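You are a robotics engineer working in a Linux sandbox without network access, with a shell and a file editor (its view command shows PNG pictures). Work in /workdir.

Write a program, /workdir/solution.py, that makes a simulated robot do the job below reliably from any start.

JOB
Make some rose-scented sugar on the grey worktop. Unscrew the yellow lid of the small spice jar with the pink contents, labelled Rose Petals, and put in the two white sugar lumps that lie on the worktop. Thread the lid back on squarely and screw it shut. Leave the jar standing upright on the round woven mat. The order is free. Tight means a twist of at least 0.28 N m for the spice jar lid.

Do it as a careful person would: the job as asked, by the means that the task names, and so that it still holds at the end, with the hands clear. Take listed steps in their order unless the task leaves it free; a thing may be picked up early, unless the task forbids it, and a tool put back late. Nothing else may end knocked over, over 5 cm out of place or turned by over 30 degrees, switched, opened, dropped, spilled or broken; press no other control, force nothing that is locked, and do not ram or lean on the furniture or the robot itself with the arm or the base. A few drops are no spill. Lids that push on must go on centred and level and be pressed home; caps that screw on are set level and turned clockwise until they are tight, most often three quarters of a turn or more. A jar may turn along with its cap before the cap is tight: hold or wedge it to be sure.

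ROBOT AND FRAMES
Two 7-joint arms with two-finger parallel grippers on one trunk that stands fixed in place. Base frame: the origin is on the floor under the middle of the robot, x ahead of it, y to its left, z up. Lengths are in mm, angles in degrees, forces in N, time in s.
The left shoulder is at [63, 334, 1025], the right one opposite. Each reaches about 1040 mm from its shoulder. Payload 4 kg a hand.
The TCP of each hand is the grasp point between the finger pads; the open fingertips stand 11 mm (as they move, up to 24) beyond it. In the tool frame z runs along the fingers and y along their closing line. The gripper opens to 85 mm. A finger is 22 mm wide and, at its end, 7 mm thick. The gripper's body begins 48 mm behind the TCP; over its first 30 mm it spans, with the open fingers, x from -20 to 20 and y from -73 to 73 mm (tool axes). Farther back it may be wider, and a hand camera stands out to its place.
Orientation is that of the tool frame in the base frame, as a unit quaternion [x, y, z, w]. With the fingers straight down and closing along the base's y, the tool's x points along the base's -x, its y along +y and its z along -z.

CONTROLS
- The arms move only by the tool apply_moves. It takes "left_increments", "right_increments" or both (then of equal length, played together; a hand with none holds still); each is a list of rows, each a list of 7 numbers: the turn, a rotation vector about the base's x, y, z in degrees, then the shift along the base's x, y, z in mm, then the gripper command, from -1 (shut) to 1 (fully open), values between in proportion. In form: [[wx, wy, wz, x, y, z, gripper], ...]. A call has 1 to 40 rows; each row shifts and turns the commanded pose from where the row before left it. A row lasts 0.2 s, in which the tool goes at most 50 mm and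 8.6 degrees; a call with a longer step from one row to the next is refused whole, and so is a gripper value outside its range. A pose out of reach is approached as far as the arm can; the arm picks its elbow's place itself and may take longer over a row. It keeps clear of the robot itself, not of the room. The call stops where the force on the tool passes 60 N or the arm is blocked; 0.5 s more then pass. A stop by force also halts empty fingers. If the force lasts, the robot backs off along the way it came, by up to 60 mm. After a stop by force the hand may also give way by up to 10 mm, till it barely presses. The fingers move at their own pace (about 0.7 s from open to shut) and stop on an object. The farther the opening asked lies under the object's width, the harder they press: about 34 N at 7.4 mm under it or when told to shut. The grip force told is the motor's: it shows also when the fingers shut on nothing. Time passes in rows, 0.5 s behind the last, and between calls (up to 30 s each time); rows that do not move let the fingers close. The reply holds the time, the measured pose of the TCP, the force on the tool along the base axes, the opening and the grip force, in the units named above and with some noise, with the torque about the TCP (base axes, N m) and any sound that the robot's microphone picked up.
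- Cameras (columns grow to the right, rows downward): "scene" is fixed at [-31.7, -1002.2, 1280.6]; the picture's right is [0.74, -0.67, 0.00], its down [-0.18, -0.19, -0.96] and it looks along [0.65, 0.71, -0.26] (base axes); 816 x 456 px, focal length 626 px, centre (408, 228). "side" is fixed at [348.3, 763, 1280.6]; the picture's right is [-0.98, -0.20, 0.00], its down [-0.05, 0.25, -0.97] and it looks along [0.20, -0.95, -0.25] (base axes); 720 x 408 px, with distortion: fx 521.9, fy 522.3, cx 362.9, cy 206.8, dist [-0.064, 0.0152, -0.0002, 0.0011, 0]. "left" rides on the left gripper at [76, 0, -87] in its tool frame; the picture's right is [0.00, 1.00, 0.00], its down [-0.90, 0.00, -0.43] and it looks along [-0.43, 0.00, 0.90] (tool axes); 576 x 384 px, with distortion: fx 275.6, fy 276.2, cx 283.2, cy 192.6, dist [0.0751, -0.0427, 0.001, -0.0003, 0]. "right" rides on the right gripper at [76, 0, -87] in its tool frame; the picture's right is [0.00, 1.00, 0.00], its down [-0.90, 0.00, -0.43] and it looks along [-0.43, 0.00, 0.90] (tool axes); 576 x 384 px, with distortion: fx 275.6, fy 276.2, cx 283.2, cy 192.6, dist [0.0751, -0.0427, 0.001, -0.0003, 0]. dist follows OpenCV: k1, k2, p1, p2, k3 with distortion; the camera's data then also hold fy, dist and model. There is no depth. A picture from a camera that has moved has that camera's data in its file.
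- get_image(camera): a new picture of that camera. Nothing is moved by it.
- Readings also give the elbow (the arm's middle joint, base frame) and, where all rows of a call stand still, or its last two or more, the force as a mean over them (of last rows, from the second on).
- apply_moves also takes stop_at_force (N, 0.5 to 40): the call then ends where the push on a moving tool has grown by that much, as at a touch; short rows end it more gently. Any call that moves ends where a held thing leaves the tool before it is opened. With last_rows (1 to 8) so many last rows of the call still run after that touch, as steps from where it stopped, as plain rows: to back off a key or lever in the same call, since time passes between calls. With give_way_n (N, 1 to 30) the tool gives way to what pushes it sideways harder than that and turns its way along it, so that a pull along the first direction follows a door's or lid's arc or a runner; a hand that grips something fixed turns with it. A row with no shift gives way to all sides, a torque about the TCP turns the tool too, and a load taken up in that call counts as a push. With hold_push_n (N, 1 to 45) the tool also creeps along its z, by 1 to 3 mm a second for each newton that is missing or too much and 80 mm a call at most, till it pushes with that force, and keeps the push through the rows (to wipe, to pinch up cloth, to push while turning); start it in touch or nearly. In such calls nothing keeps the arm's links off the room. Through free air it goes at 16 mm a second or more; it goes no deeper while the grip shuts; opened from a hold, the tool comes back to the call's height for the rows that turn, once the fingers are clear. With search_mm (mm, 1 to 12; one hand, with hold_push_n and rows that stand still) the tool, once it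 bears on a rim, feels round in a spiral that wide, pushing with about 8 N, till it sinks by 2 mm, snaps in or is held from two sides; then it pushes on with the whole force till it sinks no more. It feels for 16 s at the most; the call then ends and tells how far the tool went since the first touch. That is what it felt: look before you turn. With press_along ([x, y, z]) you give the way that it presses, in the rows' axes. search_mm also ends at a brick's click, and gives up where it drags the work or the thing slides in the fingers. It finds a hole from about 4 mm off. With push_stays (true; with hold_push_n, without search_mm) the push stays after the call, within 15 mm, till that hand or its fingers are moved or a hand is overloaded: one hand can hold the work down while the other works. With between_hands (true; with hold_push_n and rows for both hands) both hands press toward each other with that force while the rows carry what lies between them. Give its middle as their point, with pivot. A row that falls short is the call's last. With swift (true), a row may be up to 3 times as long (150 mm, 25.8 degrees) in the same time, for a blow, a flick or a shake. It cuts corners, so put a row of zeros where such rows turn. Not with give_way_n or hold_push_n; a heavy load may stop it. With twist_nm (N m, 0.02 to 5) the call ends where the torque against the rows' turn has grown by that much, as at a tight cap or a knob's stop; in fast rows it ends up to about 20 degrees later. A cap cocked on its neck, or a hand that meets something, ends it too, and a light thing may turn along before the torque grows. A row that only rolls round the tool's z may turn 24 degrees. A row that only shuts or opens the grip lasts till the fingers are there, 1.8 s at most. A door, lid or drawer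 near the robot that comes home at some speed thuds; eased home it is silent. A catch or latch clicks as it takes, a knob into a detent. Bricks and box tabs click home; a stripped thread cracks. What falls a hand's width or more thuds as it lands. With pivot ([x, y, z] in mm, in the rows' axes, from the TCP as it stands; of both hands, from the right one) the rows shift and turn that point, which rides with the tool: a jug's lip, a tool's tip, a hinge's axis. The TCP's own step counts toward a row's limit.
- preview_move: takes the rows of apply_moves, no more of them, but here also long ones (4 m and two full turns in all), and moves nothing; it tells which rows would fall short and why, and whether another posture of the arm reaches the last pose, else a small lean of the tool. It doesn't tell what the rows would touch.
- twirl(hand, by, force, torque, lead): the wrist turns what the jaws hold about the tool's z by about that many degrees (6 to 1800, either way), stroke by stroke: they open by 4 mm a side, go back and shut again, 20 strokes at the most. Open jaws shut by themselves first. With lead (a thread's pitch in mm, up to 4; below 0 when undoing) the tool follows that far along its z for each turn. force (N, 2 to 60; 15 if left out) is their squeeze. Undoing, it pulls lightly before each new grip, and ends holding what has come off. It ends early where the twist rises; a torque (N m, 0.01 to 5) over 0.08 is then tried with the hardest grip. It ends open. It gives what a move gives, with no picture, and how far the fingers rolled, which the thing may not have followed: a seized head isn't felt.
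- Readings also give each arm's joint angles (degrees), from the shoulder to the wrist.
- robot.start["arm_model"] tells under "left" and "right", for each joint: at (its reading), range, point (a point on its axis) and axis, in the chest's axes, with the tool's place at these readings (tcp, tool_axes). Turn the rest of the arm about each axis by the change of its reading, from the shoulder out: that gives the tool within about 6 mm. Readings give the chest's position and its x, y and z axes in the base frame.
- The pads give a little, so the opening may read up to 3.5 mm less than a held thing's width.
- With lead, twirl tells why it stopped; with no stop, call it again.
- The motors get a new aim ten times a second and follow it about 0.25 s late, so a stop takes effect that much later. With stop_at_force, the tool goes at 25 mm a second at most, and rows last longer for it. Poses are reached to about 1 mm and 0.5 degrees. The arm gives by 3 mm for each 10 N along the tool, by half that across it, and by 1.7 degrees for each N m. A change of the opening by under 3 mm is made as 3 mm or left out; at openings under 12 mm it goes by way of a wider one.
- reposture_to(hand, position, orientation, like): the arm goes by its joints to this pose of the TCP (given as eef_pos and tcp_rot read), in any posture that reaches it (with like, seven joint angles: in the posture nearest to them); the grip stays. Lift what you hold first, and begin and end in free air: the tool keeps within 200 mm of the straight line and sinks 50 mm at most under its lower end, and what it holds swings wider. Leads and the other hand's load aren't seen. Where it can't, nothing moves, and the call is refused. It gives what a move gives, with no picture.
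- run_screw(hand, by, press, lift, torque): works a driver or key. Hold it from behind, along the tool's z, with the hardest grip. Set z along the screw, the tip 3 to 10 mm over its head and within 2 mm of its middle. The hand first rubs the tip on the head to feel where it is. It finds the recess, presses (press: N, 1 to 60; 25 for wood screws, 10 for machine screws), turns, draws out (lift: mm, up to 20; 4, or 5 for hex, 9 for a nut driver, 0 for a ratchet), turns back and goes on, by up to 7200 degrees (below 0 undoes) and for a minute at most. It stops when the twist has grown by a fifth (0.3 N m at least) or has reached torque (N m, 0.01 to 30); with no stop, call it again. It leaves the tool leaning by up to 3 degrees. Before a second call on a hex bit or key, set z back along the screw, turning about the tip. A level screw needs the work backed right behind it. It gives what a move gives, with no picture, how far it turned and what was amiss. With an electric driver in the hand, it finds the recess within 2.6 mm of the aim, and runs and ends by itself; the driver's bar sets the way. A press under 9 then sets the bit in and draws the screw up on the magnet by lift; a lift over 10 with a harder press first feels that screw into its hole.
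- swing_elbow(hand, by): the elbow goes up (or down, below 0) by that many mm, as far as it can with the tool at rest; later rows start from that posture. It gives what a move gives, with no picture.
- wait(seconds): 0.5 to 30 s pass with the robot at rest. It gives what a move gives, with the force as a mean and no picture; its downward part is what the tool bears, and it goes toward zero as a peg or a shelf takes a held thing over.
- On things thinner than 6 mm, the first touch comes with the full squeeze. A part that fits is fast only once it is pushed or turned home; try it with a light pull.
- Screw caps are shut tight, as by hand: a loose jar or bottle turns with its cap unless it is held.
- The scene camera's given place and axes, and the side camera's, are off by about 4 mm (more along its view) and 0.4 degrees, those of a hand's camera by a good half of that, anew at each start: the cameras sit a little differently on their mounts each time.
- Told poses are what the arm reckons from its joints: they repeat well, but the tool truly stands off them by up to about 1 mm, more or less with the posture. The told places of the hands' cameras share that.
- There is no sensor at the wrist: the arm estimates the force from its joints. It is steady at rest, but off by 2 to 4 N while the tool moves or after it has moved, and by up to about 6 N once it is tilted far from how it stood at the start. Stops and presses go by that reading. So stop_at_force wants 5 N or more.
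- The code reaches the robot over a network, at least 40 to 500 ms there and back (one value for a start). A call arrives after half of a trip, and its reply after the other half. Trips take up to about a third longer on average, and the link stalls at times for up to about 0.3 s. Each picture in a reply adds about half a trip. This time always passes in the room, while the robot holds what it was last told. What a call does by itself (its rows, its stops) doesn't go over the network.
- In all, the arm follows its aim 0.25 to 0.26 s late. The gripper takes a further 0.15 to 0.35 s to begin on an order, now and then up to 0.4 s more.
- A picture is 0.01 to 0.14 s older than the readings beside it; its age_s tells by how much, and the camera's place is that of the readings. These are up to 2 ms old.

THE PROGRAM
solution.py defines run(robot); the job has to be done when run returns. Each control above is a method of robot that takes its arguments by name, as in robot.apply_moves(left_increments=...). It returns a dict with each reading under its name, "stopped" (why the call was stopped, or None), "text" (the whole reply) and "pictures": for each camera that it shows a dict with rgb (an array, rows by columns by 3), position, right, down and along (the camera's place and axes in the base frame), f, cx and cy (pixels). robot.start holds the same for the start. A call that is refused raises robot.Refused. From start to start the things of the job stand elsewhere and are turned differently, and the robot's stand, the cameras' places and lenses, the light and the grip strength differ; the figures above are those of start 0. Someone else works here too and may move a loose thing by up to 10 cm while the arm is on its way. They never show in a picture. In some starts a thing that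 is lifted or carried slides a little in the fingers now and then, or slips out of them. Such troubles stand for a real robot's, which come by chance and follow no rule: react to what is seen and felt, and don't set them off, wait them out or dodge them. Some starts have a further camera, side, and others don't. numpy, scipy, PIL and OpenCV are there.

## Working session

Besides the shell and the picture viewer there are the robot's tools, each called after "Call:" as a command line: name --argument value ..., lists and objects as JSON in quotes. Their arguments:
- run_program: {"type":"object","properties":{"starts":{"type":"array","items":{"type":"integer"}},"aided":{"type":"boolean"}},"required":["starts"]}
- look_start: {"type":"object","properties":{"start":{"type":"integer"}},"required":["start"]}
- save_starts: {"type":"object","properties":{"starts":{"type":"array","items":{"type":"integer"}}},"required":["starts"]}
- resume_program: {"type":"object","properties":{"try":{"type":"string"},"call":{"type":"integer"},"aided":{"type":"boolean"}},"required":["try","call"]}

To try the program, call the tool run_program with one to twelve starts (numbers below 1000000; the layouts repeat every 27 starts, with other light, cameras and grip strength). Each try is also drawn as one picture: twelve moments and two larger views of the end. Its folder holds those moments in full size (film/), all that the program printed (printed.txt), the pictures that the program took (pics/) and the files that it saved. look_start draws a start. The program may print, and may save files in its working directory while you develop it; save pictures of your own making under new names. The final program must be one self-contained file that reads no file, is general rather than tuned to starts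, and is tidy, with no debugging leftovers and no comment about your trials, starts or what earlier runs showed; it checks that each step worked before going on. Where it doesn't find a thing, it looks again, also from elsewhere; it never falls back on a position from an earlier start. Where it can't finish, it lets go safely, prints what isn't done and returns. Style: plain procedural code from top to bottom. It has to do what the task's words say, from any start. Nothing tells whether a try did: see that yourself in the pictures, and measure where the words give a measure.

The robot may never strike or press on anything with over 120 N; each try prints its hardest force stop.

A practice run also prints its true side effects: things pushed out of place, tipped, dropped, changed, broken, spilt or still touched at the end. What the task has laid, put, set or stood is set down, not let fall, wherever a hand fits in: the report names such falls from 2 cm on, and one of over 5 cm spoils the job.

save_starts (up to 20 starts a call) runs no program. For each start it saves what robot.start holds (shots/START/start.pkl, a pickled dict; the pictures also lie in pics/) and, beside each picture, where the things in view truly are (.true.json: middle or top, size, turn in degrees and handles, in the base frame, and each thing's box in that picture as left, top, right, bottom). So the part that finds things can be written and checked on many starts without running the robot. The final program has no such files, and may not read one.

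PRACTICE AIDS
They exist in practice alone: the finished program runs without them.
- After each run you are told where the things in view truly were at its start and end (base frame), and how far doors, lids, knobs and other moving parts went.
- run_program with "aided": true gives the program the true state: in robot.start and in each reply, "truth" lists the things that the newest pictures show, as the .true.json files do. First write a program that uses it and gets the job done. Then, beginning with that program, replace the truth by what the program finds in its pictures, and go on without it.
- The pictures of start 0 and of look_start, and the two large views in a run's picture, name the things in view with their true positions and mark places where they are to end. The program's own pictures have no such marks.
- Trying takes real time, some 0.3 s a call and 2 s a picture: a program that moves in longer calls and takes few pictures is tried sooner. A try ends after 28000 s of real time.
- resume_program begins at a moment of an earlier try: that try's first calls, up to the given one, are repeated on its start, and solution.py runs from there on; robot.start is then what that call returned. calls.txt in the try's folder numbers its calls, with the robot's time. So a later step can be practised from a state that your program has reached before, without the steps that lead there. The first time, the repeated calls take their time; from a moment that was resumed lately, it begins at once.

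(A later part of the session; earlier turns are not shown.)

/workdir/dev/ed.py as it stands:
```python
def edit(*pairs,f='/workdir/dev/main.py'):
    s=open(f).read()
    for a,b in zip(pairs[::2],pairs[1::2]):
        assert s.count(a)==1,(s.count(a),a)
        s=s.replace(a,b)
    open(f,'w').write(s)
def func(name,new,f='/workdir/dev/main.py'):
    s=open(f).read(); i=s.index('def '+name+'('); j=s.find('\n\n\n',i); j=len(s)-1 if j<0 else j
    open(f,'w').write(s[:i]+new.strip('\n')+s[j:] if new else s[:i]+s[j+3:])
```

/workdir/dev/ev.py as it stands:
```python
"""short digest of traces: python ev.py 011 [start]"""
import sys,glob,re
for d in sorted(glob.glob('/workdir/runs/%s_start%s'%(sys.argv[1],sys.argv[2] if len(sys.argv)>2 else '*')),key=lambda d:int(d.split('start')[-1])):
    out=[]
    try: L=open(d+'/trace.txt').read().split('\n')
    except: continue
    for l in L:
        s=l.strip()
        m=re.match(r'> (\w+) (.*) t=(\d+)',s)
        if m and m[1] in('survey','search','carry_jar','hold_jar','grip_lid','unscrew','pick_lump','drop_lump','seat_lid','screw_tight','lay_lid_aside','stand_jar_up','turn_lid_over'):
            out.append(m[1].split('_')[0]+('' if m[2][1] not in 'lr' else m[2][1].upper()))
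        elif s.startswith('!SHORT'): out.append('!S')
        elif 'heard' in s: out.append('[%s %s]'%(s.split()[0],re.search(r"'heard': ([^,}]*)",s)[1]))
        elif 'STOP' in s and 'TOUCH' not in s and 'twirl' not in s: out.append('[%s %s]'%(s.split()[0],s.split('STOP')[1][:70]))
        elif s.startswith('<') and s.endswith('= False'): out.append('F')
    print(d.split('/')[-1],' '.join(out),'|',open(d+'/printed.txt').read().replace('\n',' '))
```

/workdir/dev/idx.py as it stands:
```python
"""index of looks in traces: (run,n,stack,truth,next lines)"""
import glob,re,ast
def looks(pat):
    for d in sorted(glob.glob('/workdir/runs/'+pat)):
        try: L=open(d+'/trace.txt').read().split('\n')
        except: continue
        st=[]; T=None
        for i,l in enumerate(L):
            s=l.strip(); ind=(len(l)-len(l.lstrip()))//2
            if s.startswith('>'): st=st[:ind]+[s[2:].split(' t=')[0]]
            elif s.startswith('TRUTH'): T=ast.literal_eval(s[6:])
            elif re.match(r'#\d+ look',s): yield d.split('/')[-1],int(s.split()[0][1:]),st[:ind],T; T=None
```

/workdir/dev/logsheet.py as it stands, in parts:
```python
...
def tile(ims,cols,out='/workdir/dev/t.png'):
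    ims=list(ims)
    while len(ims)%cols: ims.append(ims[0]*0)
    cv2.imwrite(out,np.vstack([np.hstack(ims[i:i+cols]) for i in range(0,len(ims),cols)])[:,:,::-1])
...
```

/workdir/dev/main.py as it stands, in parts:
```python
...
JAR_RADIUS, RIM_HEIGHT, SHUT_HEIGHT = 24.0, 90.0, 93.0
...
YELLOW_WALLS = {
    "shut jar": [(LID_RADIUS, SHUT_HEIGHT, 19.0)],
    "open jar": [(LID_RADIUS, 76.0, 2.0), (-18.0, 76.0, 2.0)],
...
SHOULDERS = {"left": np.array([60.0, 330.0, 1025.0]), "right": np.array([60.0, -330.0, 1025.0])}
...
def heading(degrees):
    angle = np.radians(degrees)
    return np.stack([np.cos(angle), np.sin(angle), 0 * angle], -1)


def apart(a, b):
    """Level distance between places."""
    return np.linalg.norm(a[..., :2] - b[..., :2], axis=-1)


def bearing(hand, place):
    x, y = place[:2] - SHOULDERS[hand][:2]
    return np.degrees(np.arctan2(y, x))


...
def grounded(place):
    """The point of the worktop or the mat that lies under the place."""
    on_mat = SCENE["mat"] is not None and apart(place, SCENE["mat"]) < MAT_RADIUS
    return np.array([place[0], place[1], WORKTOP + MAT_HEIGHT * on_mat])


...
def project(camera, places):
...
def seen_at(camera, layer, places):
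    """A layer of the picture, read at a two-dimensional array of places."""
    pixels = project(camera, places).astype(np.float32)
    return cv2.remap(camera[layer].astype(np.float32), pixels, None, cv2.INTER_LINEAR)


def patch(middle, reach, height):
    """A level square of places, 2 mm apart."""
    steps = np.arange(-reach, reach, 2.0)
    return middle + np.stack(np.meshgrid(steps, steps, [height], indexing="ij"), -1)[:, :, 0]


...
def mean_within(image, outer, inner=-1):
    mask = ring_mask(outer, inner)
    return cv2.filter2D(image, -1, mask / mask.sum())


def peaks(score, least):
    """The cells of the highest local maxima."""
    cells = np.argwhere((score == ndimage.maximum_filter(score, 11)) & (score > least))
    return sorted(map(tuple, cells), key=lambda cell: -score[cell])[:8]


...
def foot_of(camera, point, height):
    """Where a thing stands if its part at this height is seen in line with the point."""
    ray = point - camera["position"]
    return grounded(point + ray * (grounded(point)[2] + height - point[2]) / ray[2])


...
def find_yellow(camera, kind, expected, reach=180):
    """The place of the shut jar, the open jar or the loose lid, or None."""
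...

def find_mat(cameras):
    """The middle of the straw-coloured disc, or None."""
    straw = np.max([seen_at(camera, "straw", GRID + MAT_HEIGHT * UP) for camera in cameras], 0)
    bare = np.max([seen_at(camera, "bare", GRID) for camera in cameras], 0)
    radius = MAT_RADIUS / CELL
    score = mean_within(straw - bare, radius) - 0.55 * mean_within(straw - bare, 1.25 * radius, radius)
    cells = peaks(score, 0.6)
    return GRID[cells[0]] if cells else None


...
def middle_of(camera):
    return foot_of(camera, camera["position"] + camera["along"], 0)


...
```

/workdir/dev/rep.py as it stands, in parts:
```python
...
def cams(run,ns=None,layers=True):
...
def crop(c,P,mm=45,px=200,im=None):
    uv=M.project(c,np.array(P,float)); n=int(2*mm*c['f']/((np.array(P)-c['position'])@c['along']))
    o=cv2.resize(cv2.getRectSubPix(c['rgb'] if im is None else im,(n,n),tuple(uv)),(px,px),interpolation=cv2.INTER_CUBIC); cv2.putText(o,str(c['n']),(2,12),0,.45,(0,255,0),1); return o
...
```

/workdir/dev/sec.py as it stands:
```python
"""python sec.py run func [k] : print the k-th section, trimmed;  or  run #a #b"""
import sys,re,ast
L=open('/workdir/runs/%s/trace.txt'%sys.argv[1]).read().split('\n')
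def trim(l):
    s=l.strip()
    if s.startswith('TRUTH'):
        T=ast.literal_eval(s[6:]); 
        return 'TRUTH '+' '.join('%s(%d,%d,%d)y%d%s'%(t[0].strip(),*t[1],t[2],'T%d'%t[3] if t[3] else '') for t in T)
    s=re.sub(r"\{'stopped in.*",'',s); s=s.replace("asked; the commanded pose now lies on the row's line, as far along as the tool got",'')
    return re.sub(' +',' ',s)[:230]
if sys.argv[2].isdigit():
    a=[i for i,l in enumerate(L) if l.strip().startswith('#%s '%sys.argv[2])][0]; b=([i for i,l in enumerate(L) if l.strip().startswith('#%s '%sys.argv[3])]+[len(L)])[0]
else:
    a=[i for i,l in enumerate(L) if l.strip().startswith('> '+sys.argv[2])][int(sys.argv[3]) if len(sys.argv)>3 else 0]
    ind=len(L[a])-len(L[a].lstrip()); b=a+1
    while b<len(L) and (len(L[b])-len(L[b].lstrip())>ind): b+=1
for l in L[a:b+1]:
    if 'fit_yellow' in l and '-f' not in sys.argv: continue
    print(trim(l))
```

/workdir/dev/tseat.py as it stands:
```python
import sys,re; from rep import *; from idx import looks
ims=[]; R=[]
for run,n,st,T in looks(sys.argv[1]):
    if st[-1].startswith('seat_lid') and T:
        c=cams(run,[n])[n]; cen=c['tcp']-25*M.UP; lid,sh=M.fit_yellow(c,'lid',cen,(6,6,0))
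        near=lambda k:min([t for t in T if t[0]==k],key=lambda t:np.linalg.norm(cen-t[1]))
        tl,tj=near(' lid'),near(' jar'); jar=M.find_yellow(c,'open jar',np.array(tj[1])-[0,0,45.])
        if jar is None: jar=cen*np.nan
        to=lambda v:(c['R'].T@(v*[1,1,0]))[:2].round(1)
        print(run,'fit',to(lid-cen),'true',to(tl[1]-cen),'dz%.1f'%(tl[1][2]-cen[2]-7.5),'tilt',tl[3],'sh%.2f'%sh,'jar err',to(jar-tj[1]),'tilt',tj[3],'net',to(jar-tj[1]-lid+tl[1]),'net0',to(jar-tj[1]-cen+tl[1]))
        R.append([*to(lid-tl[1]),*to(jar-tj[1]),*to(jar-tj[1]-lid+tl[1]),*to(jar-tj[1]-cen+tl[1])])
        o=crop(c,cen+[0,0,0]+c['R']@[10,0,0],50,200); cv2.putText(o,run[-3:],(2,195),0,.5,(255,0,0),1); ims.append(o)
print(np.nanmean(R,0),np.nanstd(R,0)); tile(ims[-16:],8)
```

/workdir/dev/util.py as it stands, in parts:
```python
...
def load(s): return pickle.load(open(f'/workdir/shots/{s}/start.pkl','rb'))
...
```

```bash
cd /workdir/dev; python sec.py 012_start91 126 140 | cut -c1-150; python sec.py 012_start95 122 132 | cut -c1-150;  python sec.py 012_start93 seat_lid 0 | cut -c1-150; python sec.py 012_start84 seat_lid 0 | cut -c1-150
```

```text
#126 apply l 235.3 [445.7 552.7 954.6] y29.7 t0.1 w60.1/0 F [-1.4 -0.8 0.9] Tz 0.0 q [-21 23 14 95 -6 62 6]
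TRUTH jar(573,456,943)y162 mat(594,481,894)y-45 lump(566,460,924)y10 lump(571,457,909)y-77 lid(446,552,897)y-5 jar(904,438,935)y-24 lid(904,438,976)y-
#127 look left cal [ 76.6 -1.3 -86.1]
< find_yellow (cam127, lid, [446.2 552.1 890. ]) = [446.5 552.3 890. ]
< home_in = [446.5 552.3 890. ]
#128 apply l 237.9 [447. 551.8 915.4] y30.2 t0.1 w60.1/0 F [ 0.3 -1.2 1.2] Tz 0.04 q [-21 26 13 98 -7 56 7]
#129 apply l 238.8 [446.9 552.2 915. ] y29.8 t-0.2 w60.1/0 F [-0.9 -0.9 1.1] Tz -0.08 q [-21 26 13 98 -7 56 7]
#130 apply l 240.9 [446.9 552.1 915.3] y29.8 t-0.2 w41.9/36 F [-0.7 -0.7 1.1] Tz -0.09 q [-21 26 13 98 -7 56 7]
> seat_lid (left) t=241
#131 apply l 243.1 [ 446.3 552.5 1043.9] y29.8 t-0.2 w41.6/36 F [ 0.6 -1.1 -0.3] Tz -0.02 q [-20 19 14 84 -5 78 5]
#132 apply l 245.2 [ 551.5 451.3 1044.3] y13.9 t0.0 w41.2/34 F [ 0.8 -0.7 0. ] Tz -0.03 q [-9 28 8 71 -4 82 3]
TRUTH jar(573,456,943)y162 mat(594,481,894)y-45 lump(566,460,924)y10 lump(571,457,909)y-77 lid(551,452,1031)y-12 jar(904,438,935)y-24 lid(904,438,976)
#133 look left cal [ 76.6 -1.3 -86.1]
< find_yellow (cam133, open jar, [572.8 457. 898. ]) = [572.9 456.2 898. ]
< seat_lid = False
#134 apply l 246.4 [ 551.4 451.2 1044.3] y13.9 t0.0 w41.2/34 F [ 0.8 -0.8 0.1] Tz -0.03 q [-9 28 8 71 -4 82 3]
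> lay_lid_aside (left) t=246
< spare_spot (left, ()) = [654. 192. 890.]
#135 apply l 249.6 [ 654. 192.4 1043.6] y-13.0 t0.1 w41.2/34 F [-1.3 -1.2 -0.7] Tz -0.15 q [13 45 0 40 0 95 0]
> put_down (left, 129.30) t=250
#136 apply l 251.6 [654.5 192.8 934.1] y-13.0 t0.1 w41.2/34 F [-2.1 -0.8 -0.4] Tz 0.0 q [13 46 0 57 0 77 0]
#137 apply l 253.5 [654.3 192.3 912.7] y-13.0 t0.1 w41.2/35 F [-0.9 -0.4 -0.3] Tz 0.0 q [13 47 0 59 0 74 0] STOP row 1 (left hand): TOUCH 
#138 apply l 254.9 [654.3 192.4 912.7] y-13.0 t0.1 w63.4/0 F [-0.5 -0.4 -1. ] Tz -0.01 q [13 47 0 59 0 74 0]
#139 apply l 257.0 [ 654.1 192.9 1040.4] y-13.0 t0.1 w63.4/0 F [ 0.6 1.5 -1.1] Tz -0.1 q [13 45 0 40 0 95 0]
> grip_lid (left, lid) t=257
> home_in (left, lid, <lambda>, 85.00) t=257
#140 apply l 258.5 [ 654.4 192.9 1054.5] y-13.0 t-0.2 w85.1/0 F [ 0.4 -0.6 -0.4] Tz -0.05 q [13 45 0 37 0 98 0]
#122 look right cal [ 72.8 -0.6 -83.2]
< find_yellow (cam122, lid, [ 600.9 -215.9 890. ]) = [ 602. -216. 890.]
< home_in = [ 602. -216. 890.]
#123 apply r 298.1 [ 601.7 -215.1 915.2] y11.7 t0.2 w60.0/0 F [-0.4 -1. 0.4] Tz -0.15 q [13 39 1 75 -1 66 1]
#124 apply r 299.5 [ 601.6 -216.4 915.1] y11.7 t0.1 w60.0/0 F [-0.7 -0.7 -0.1] Tz -0.13 q [12 39 1 75 -1 66 1]
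#125 apply r 302.1 [ 602. -216.3 914.9] y11.7 t0.1 w41.7/40 F [-0.8 -0.4 -0.6] Tz -0.14 q [12 39 1 75 -1 66 1]
> seat_lid (right) t=302
#126 apply r 304.6 [ 601.5 -216.6 1043.9] y11.7 t0.1 w41.7/40 F [-0.3 -0.7 -1.5] Tz -0.13 q [12 34 1 59 -1 87 0]
#127 apply r 307.4 [ 543.4 -70.2 1044.3] y28.5 t-0.2 w41.7/39 F [-0.3 -1.1 -0.3] Tz -0.13 q [26 34 -4 59 2 87 -1]
TRUTH jar(563,-60,943)y138 mat(575,-58,894)y-82 lump(554,-65,909)y-148 lump(573,-55,911)y37T90 lid(543,-71,1031)y-49 jar(930,-231,935)y-69 lid(930,-23
#128 look right cal [ 72.8 -0.6 -83.2]
< find_yellow (cam128, open jar, [562.4 -60.4 898. ]) = [562.6 -59.7 898. ]
< seat_lid = False
#129 apply r 309.7 [ 543.5 -70.3 1044.3] y28.4 t-0.2 w41.7/40 F [-0.3 -1.2 -0.2] Tz -0.13 q [26 34 -4 59 2 87 -1]
> lay_lid_aside (right) t=310
< spare_spot (right, ()) = [ 550. -316. 890.]
#130 apply r 313.1 [ 549.6 -317. 1044.4] y1.8 t-0.0 w41.7/39 F [-0.2 -0.2 0.2] Tz -0.31 q [ 5 25 6 74 -3 81 3]
> put_down (right, 129.30) t=313
#131 apply r 315.5 [ 549.2 -316.2 934.7] y1.8 t-0.0 w41.7/40 F [ 0. -0.4 0.6] Tz -0.02 q [ 5 30 6 88 -3 63 3]
#132 apply r 317.9 [ 549.5 -316.6 912.3] y1.8 t-0.0 w41.7/39 F [ 0.3 -1.1 1.2] Tz -0.02 q [ 5 31 6 90 -3 59 3] STOP row 1 (right hand): TOUCH 
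> seat_lid (left) t=250
#117 apply l 252.1 [ 593.7 268.8 1044.6] y-6.8 t-0.0 w42.0/37 F [ 0.1 -2.3 -0.3] Tz 0.04 q [ 5 32 -3 63 2 85 -1]
#118 apply l 254.3 [ 620. 132.6 1043.3] y-19.1 t0.2 w42.0/38 F [-1.3 0.6 0.8] Tz 0.25 q [17 42 -6 46 4 92 -2]
TRUTH jar(640,125,943)y173 mat(675,113,894)y174 lump(642,123,909)y140 lump(643,128,924)y-28 lid(620,133,1026)y-10
#119 look left cal [ 74.9 0.1 -89.9]
< find_yellow (cam119, open jar, [640.5 124.8 898. ]) = [639.5 125.1 898. ]
#120 apply l 256.3 [ 639.6 124.6 1024.6] y-19.6 t-0.2 w42.0/37 F [-0.2 -0.3 0.5] Tz 0.19 q [18 46 -5 41 4 93 -2]
#121 apply l 257.4 [ 640.5 125.7 1019.8] y-19.6 t-0.2 w42.0/38 F [-1.2 0.2 1.7] Tz 0.3 q [18 46 -5 42 4 92 -1]
#122 apply l 258.5 [ 639.4 125. 1020. ] y-19.6 t0.3 w42.0/38 F [-1. 1. 1.2] Tz 0.2 q [17 46 -5 43 4 91 -2]
#123 apply l 260.0 [ 638.8 125.7 1012.6] y-19.6 t0.6 w42.0/37 F [-1. 0.7 1.4] Tz 0.27 q [17 45 -5 45 4 89 -2] STOP row 2 (left hand): TOUCH 
!SHORT left [ 639.7 125.2 1001. -19.5 0. ] rest [ 0.9 -0.5 -11.6] [0.3 0.5 0.1]
#124 apply l 262.6 [ 639.9 125.2 1004.4] y-19.5 t-0.1 w42.0/38 F [ 0.4 0.6 -0.3] Tz 0.43 q [17 46 -5 45 4 89 -2] STOP row 2 (left hand): it sank and b
< seat_lid = True
> seat_lid (left) t=240
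#117 apply l 242.3 [ 596.8 200.6 1044.1] y-13.6 t-0.1 w42.0/32 F [ 0.1 0.9 -0.9] Tz 0.14 q [14 34 1 59 -1 87 0]
#118 apply l 244.4 [ 553.5 61.1 1043.9] y-28.4 t-0.1 w42.0/32 F [ 0.7 2.5 -2.7] Tz 0.16 q [27 36 -3 56 2 88 -1]
TRUTH jar(572,52,943)y16 mat(602,32,894)y20 lump(572,49,909)y-152 lump(577,45,924)y-35 lid(553,61,1027)y-165 jar(880,-233,935)y-69 lid(880,-233,976)y-
#119 look left cal [ 74.5 2.7 -89.7]
< find_yellow (cam119, open jar, [572.9 51.2 898. ]) = [572.9 52.2 898. ]
#120 apply l 246.2 [ 573.1 53. 1023.7] y-28.2 t0.3 w42.0/32 F [0.5 0.6 0.5] Tz 0.13 q [27 40 -3 53 2 87 -1]
#121 apply l 247.2 [ 573.2 53. 1020.8] y-28.7 t-0.2 w42.0/32 F [0.6 0.6 0.4] Tz -0.02 q [27 40 -3 53 2 87 -1]
#122 apply l 248.1 [ 572.1 53. 1020. ] y-28.2 t-0.2 w42.0/33 F [0.1 0.4 0. ] Tz -0.01 q [27 40 -3 54 2 87 -1]
#123 apply l 249.5 [ 572.4 52.9 1012.8] y-28.2 t0.4 w42.0/33 F [-1.6 1.7 -0.7] Tz 0.21 q [27 40 -3 55 2 85 -1] STOP row 1 (left hand): TOUCH 
!SHORT left [ 572.8 52.9 1001. -28.4 0. ] rest [ 0.4 0. -11.8] [ 0.3 0.3 -0.1]
#124 apply l 253.0 [ 572.2 51.5 1004.3] y-28.4 t-0.1 w42.0/33 F [ 0. 0.6 -0.3] Tz 0.19 q [27 40 -3 56 2 84 -1] STOP row 2 (left hand): it sank and bea
< seat_lid = True
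```

View /workdir/dev/t.png

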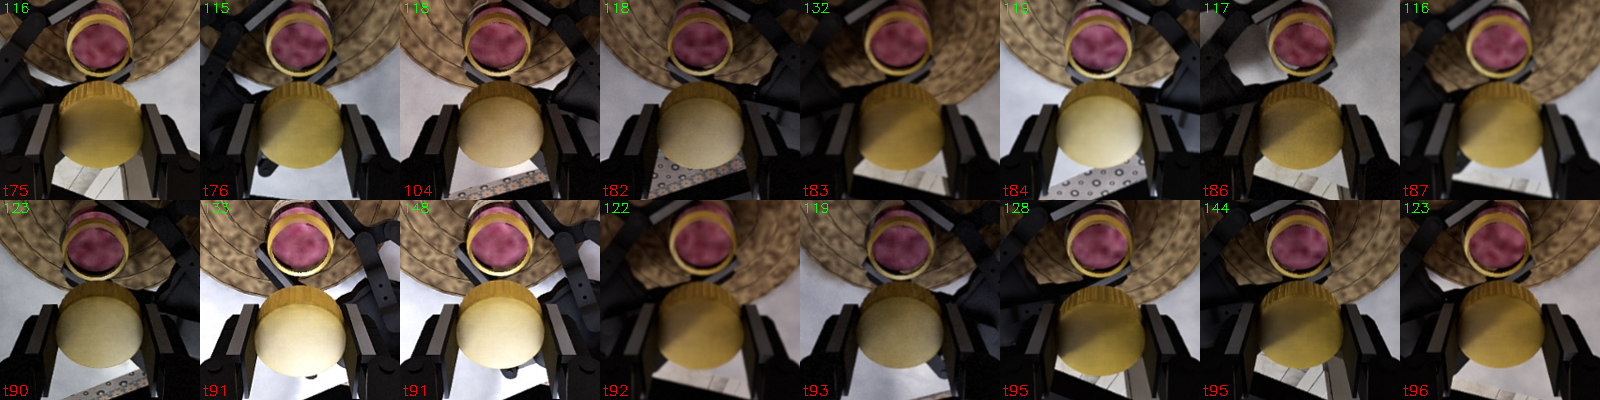

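```bash
cd /workdir/dev
cat > /tmp/e.py <<'E'
import sys; sys.path.insert(0,'/workdir/dev')
from ed import *
edit('''def find_mat(''','''def find_lying_jar(camera):
    """The place under the middle of a jar that lies on its side and its lid's heading, or None."""
    points = patch(middle_of(camera), 450, JAR_RADIUS)
    pink, yellow = (seen_at(camera, layer, points) for layer in ("pink", "yellow"))
    for cell in peaks(mean_within(pink, 22), 0.08)[:1]:
        distance = apart(points, points[cell])
        body, top = points[(pink > 0.5) & (distance < 60)], points[(yellow > 0.5) & (distance < 90)]
        if len(top) > 25:
            body, top = (foot_of(camera, part.mean(0), JAR_RADIUS) for part in (body, top))
            yaw = direction(body, top)
            return grounded(top - 32 * heading(yaw)), yaw
    return None


def find_mat(''',
'''def bearing(hand, place):
    x, y = place[:2] - SHOULDERS[hand][:2]
    return np.degrees(np.arctan2(y, x))
''','''def direction(start, goal):
    x, y = goal[:2] - start[:2]
    return np.degrees(np.arctan2(y, x))


def bearing(hand, place):
    return direction(SHOULDERS[hand], place)
''')
E
python /tmp/e.py; cat > tly.py <<'E'
import sys; from rep import *; from idx import looks
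ims=[]
for pat in sys.argv[1:]:
  for run,n,st,T in looks(pat):
    J=[t for t in T or [] if t[0]==' jar' and t[3]>60]
    if J:
        c=cams(run,[n])[n]; r=M.find_lying_jar(c); p=np.array(J[0][1]); im=c['rgb'].copy(); u=M.find_yellow(c,'shut jar',M.middle_of(c),550)
        if r:
            a,b=(tuple(M.project(c,r[0]+24*M.UP+k*M.heading(r[1])).round().astype(int).tolist()) for k in(0,41)); cv2.line(im,a,b,(0,255,0),1); cv2.circle(im,a,2,(0,0,255),-1)
        o=crop(c,p,80,160,im); cv2.putText(o,'UP' if u is not None else '',(2,155),0,.6,(255,0,0),2); ims.append(o)
tile(ims[:30],10)
E
python tly.py 012_start86 011_start63; python -c "
from util import *
print(load(0)['arm_model']['left']['range'])"
```

```text
[[-175.0, 175.0], [-126.0, 126.0], [-175.0, 175.0], [2.0, 145.0], [-175.0, 175.0], [-117.0, 117.0], [-175.0, 175.0]]
```

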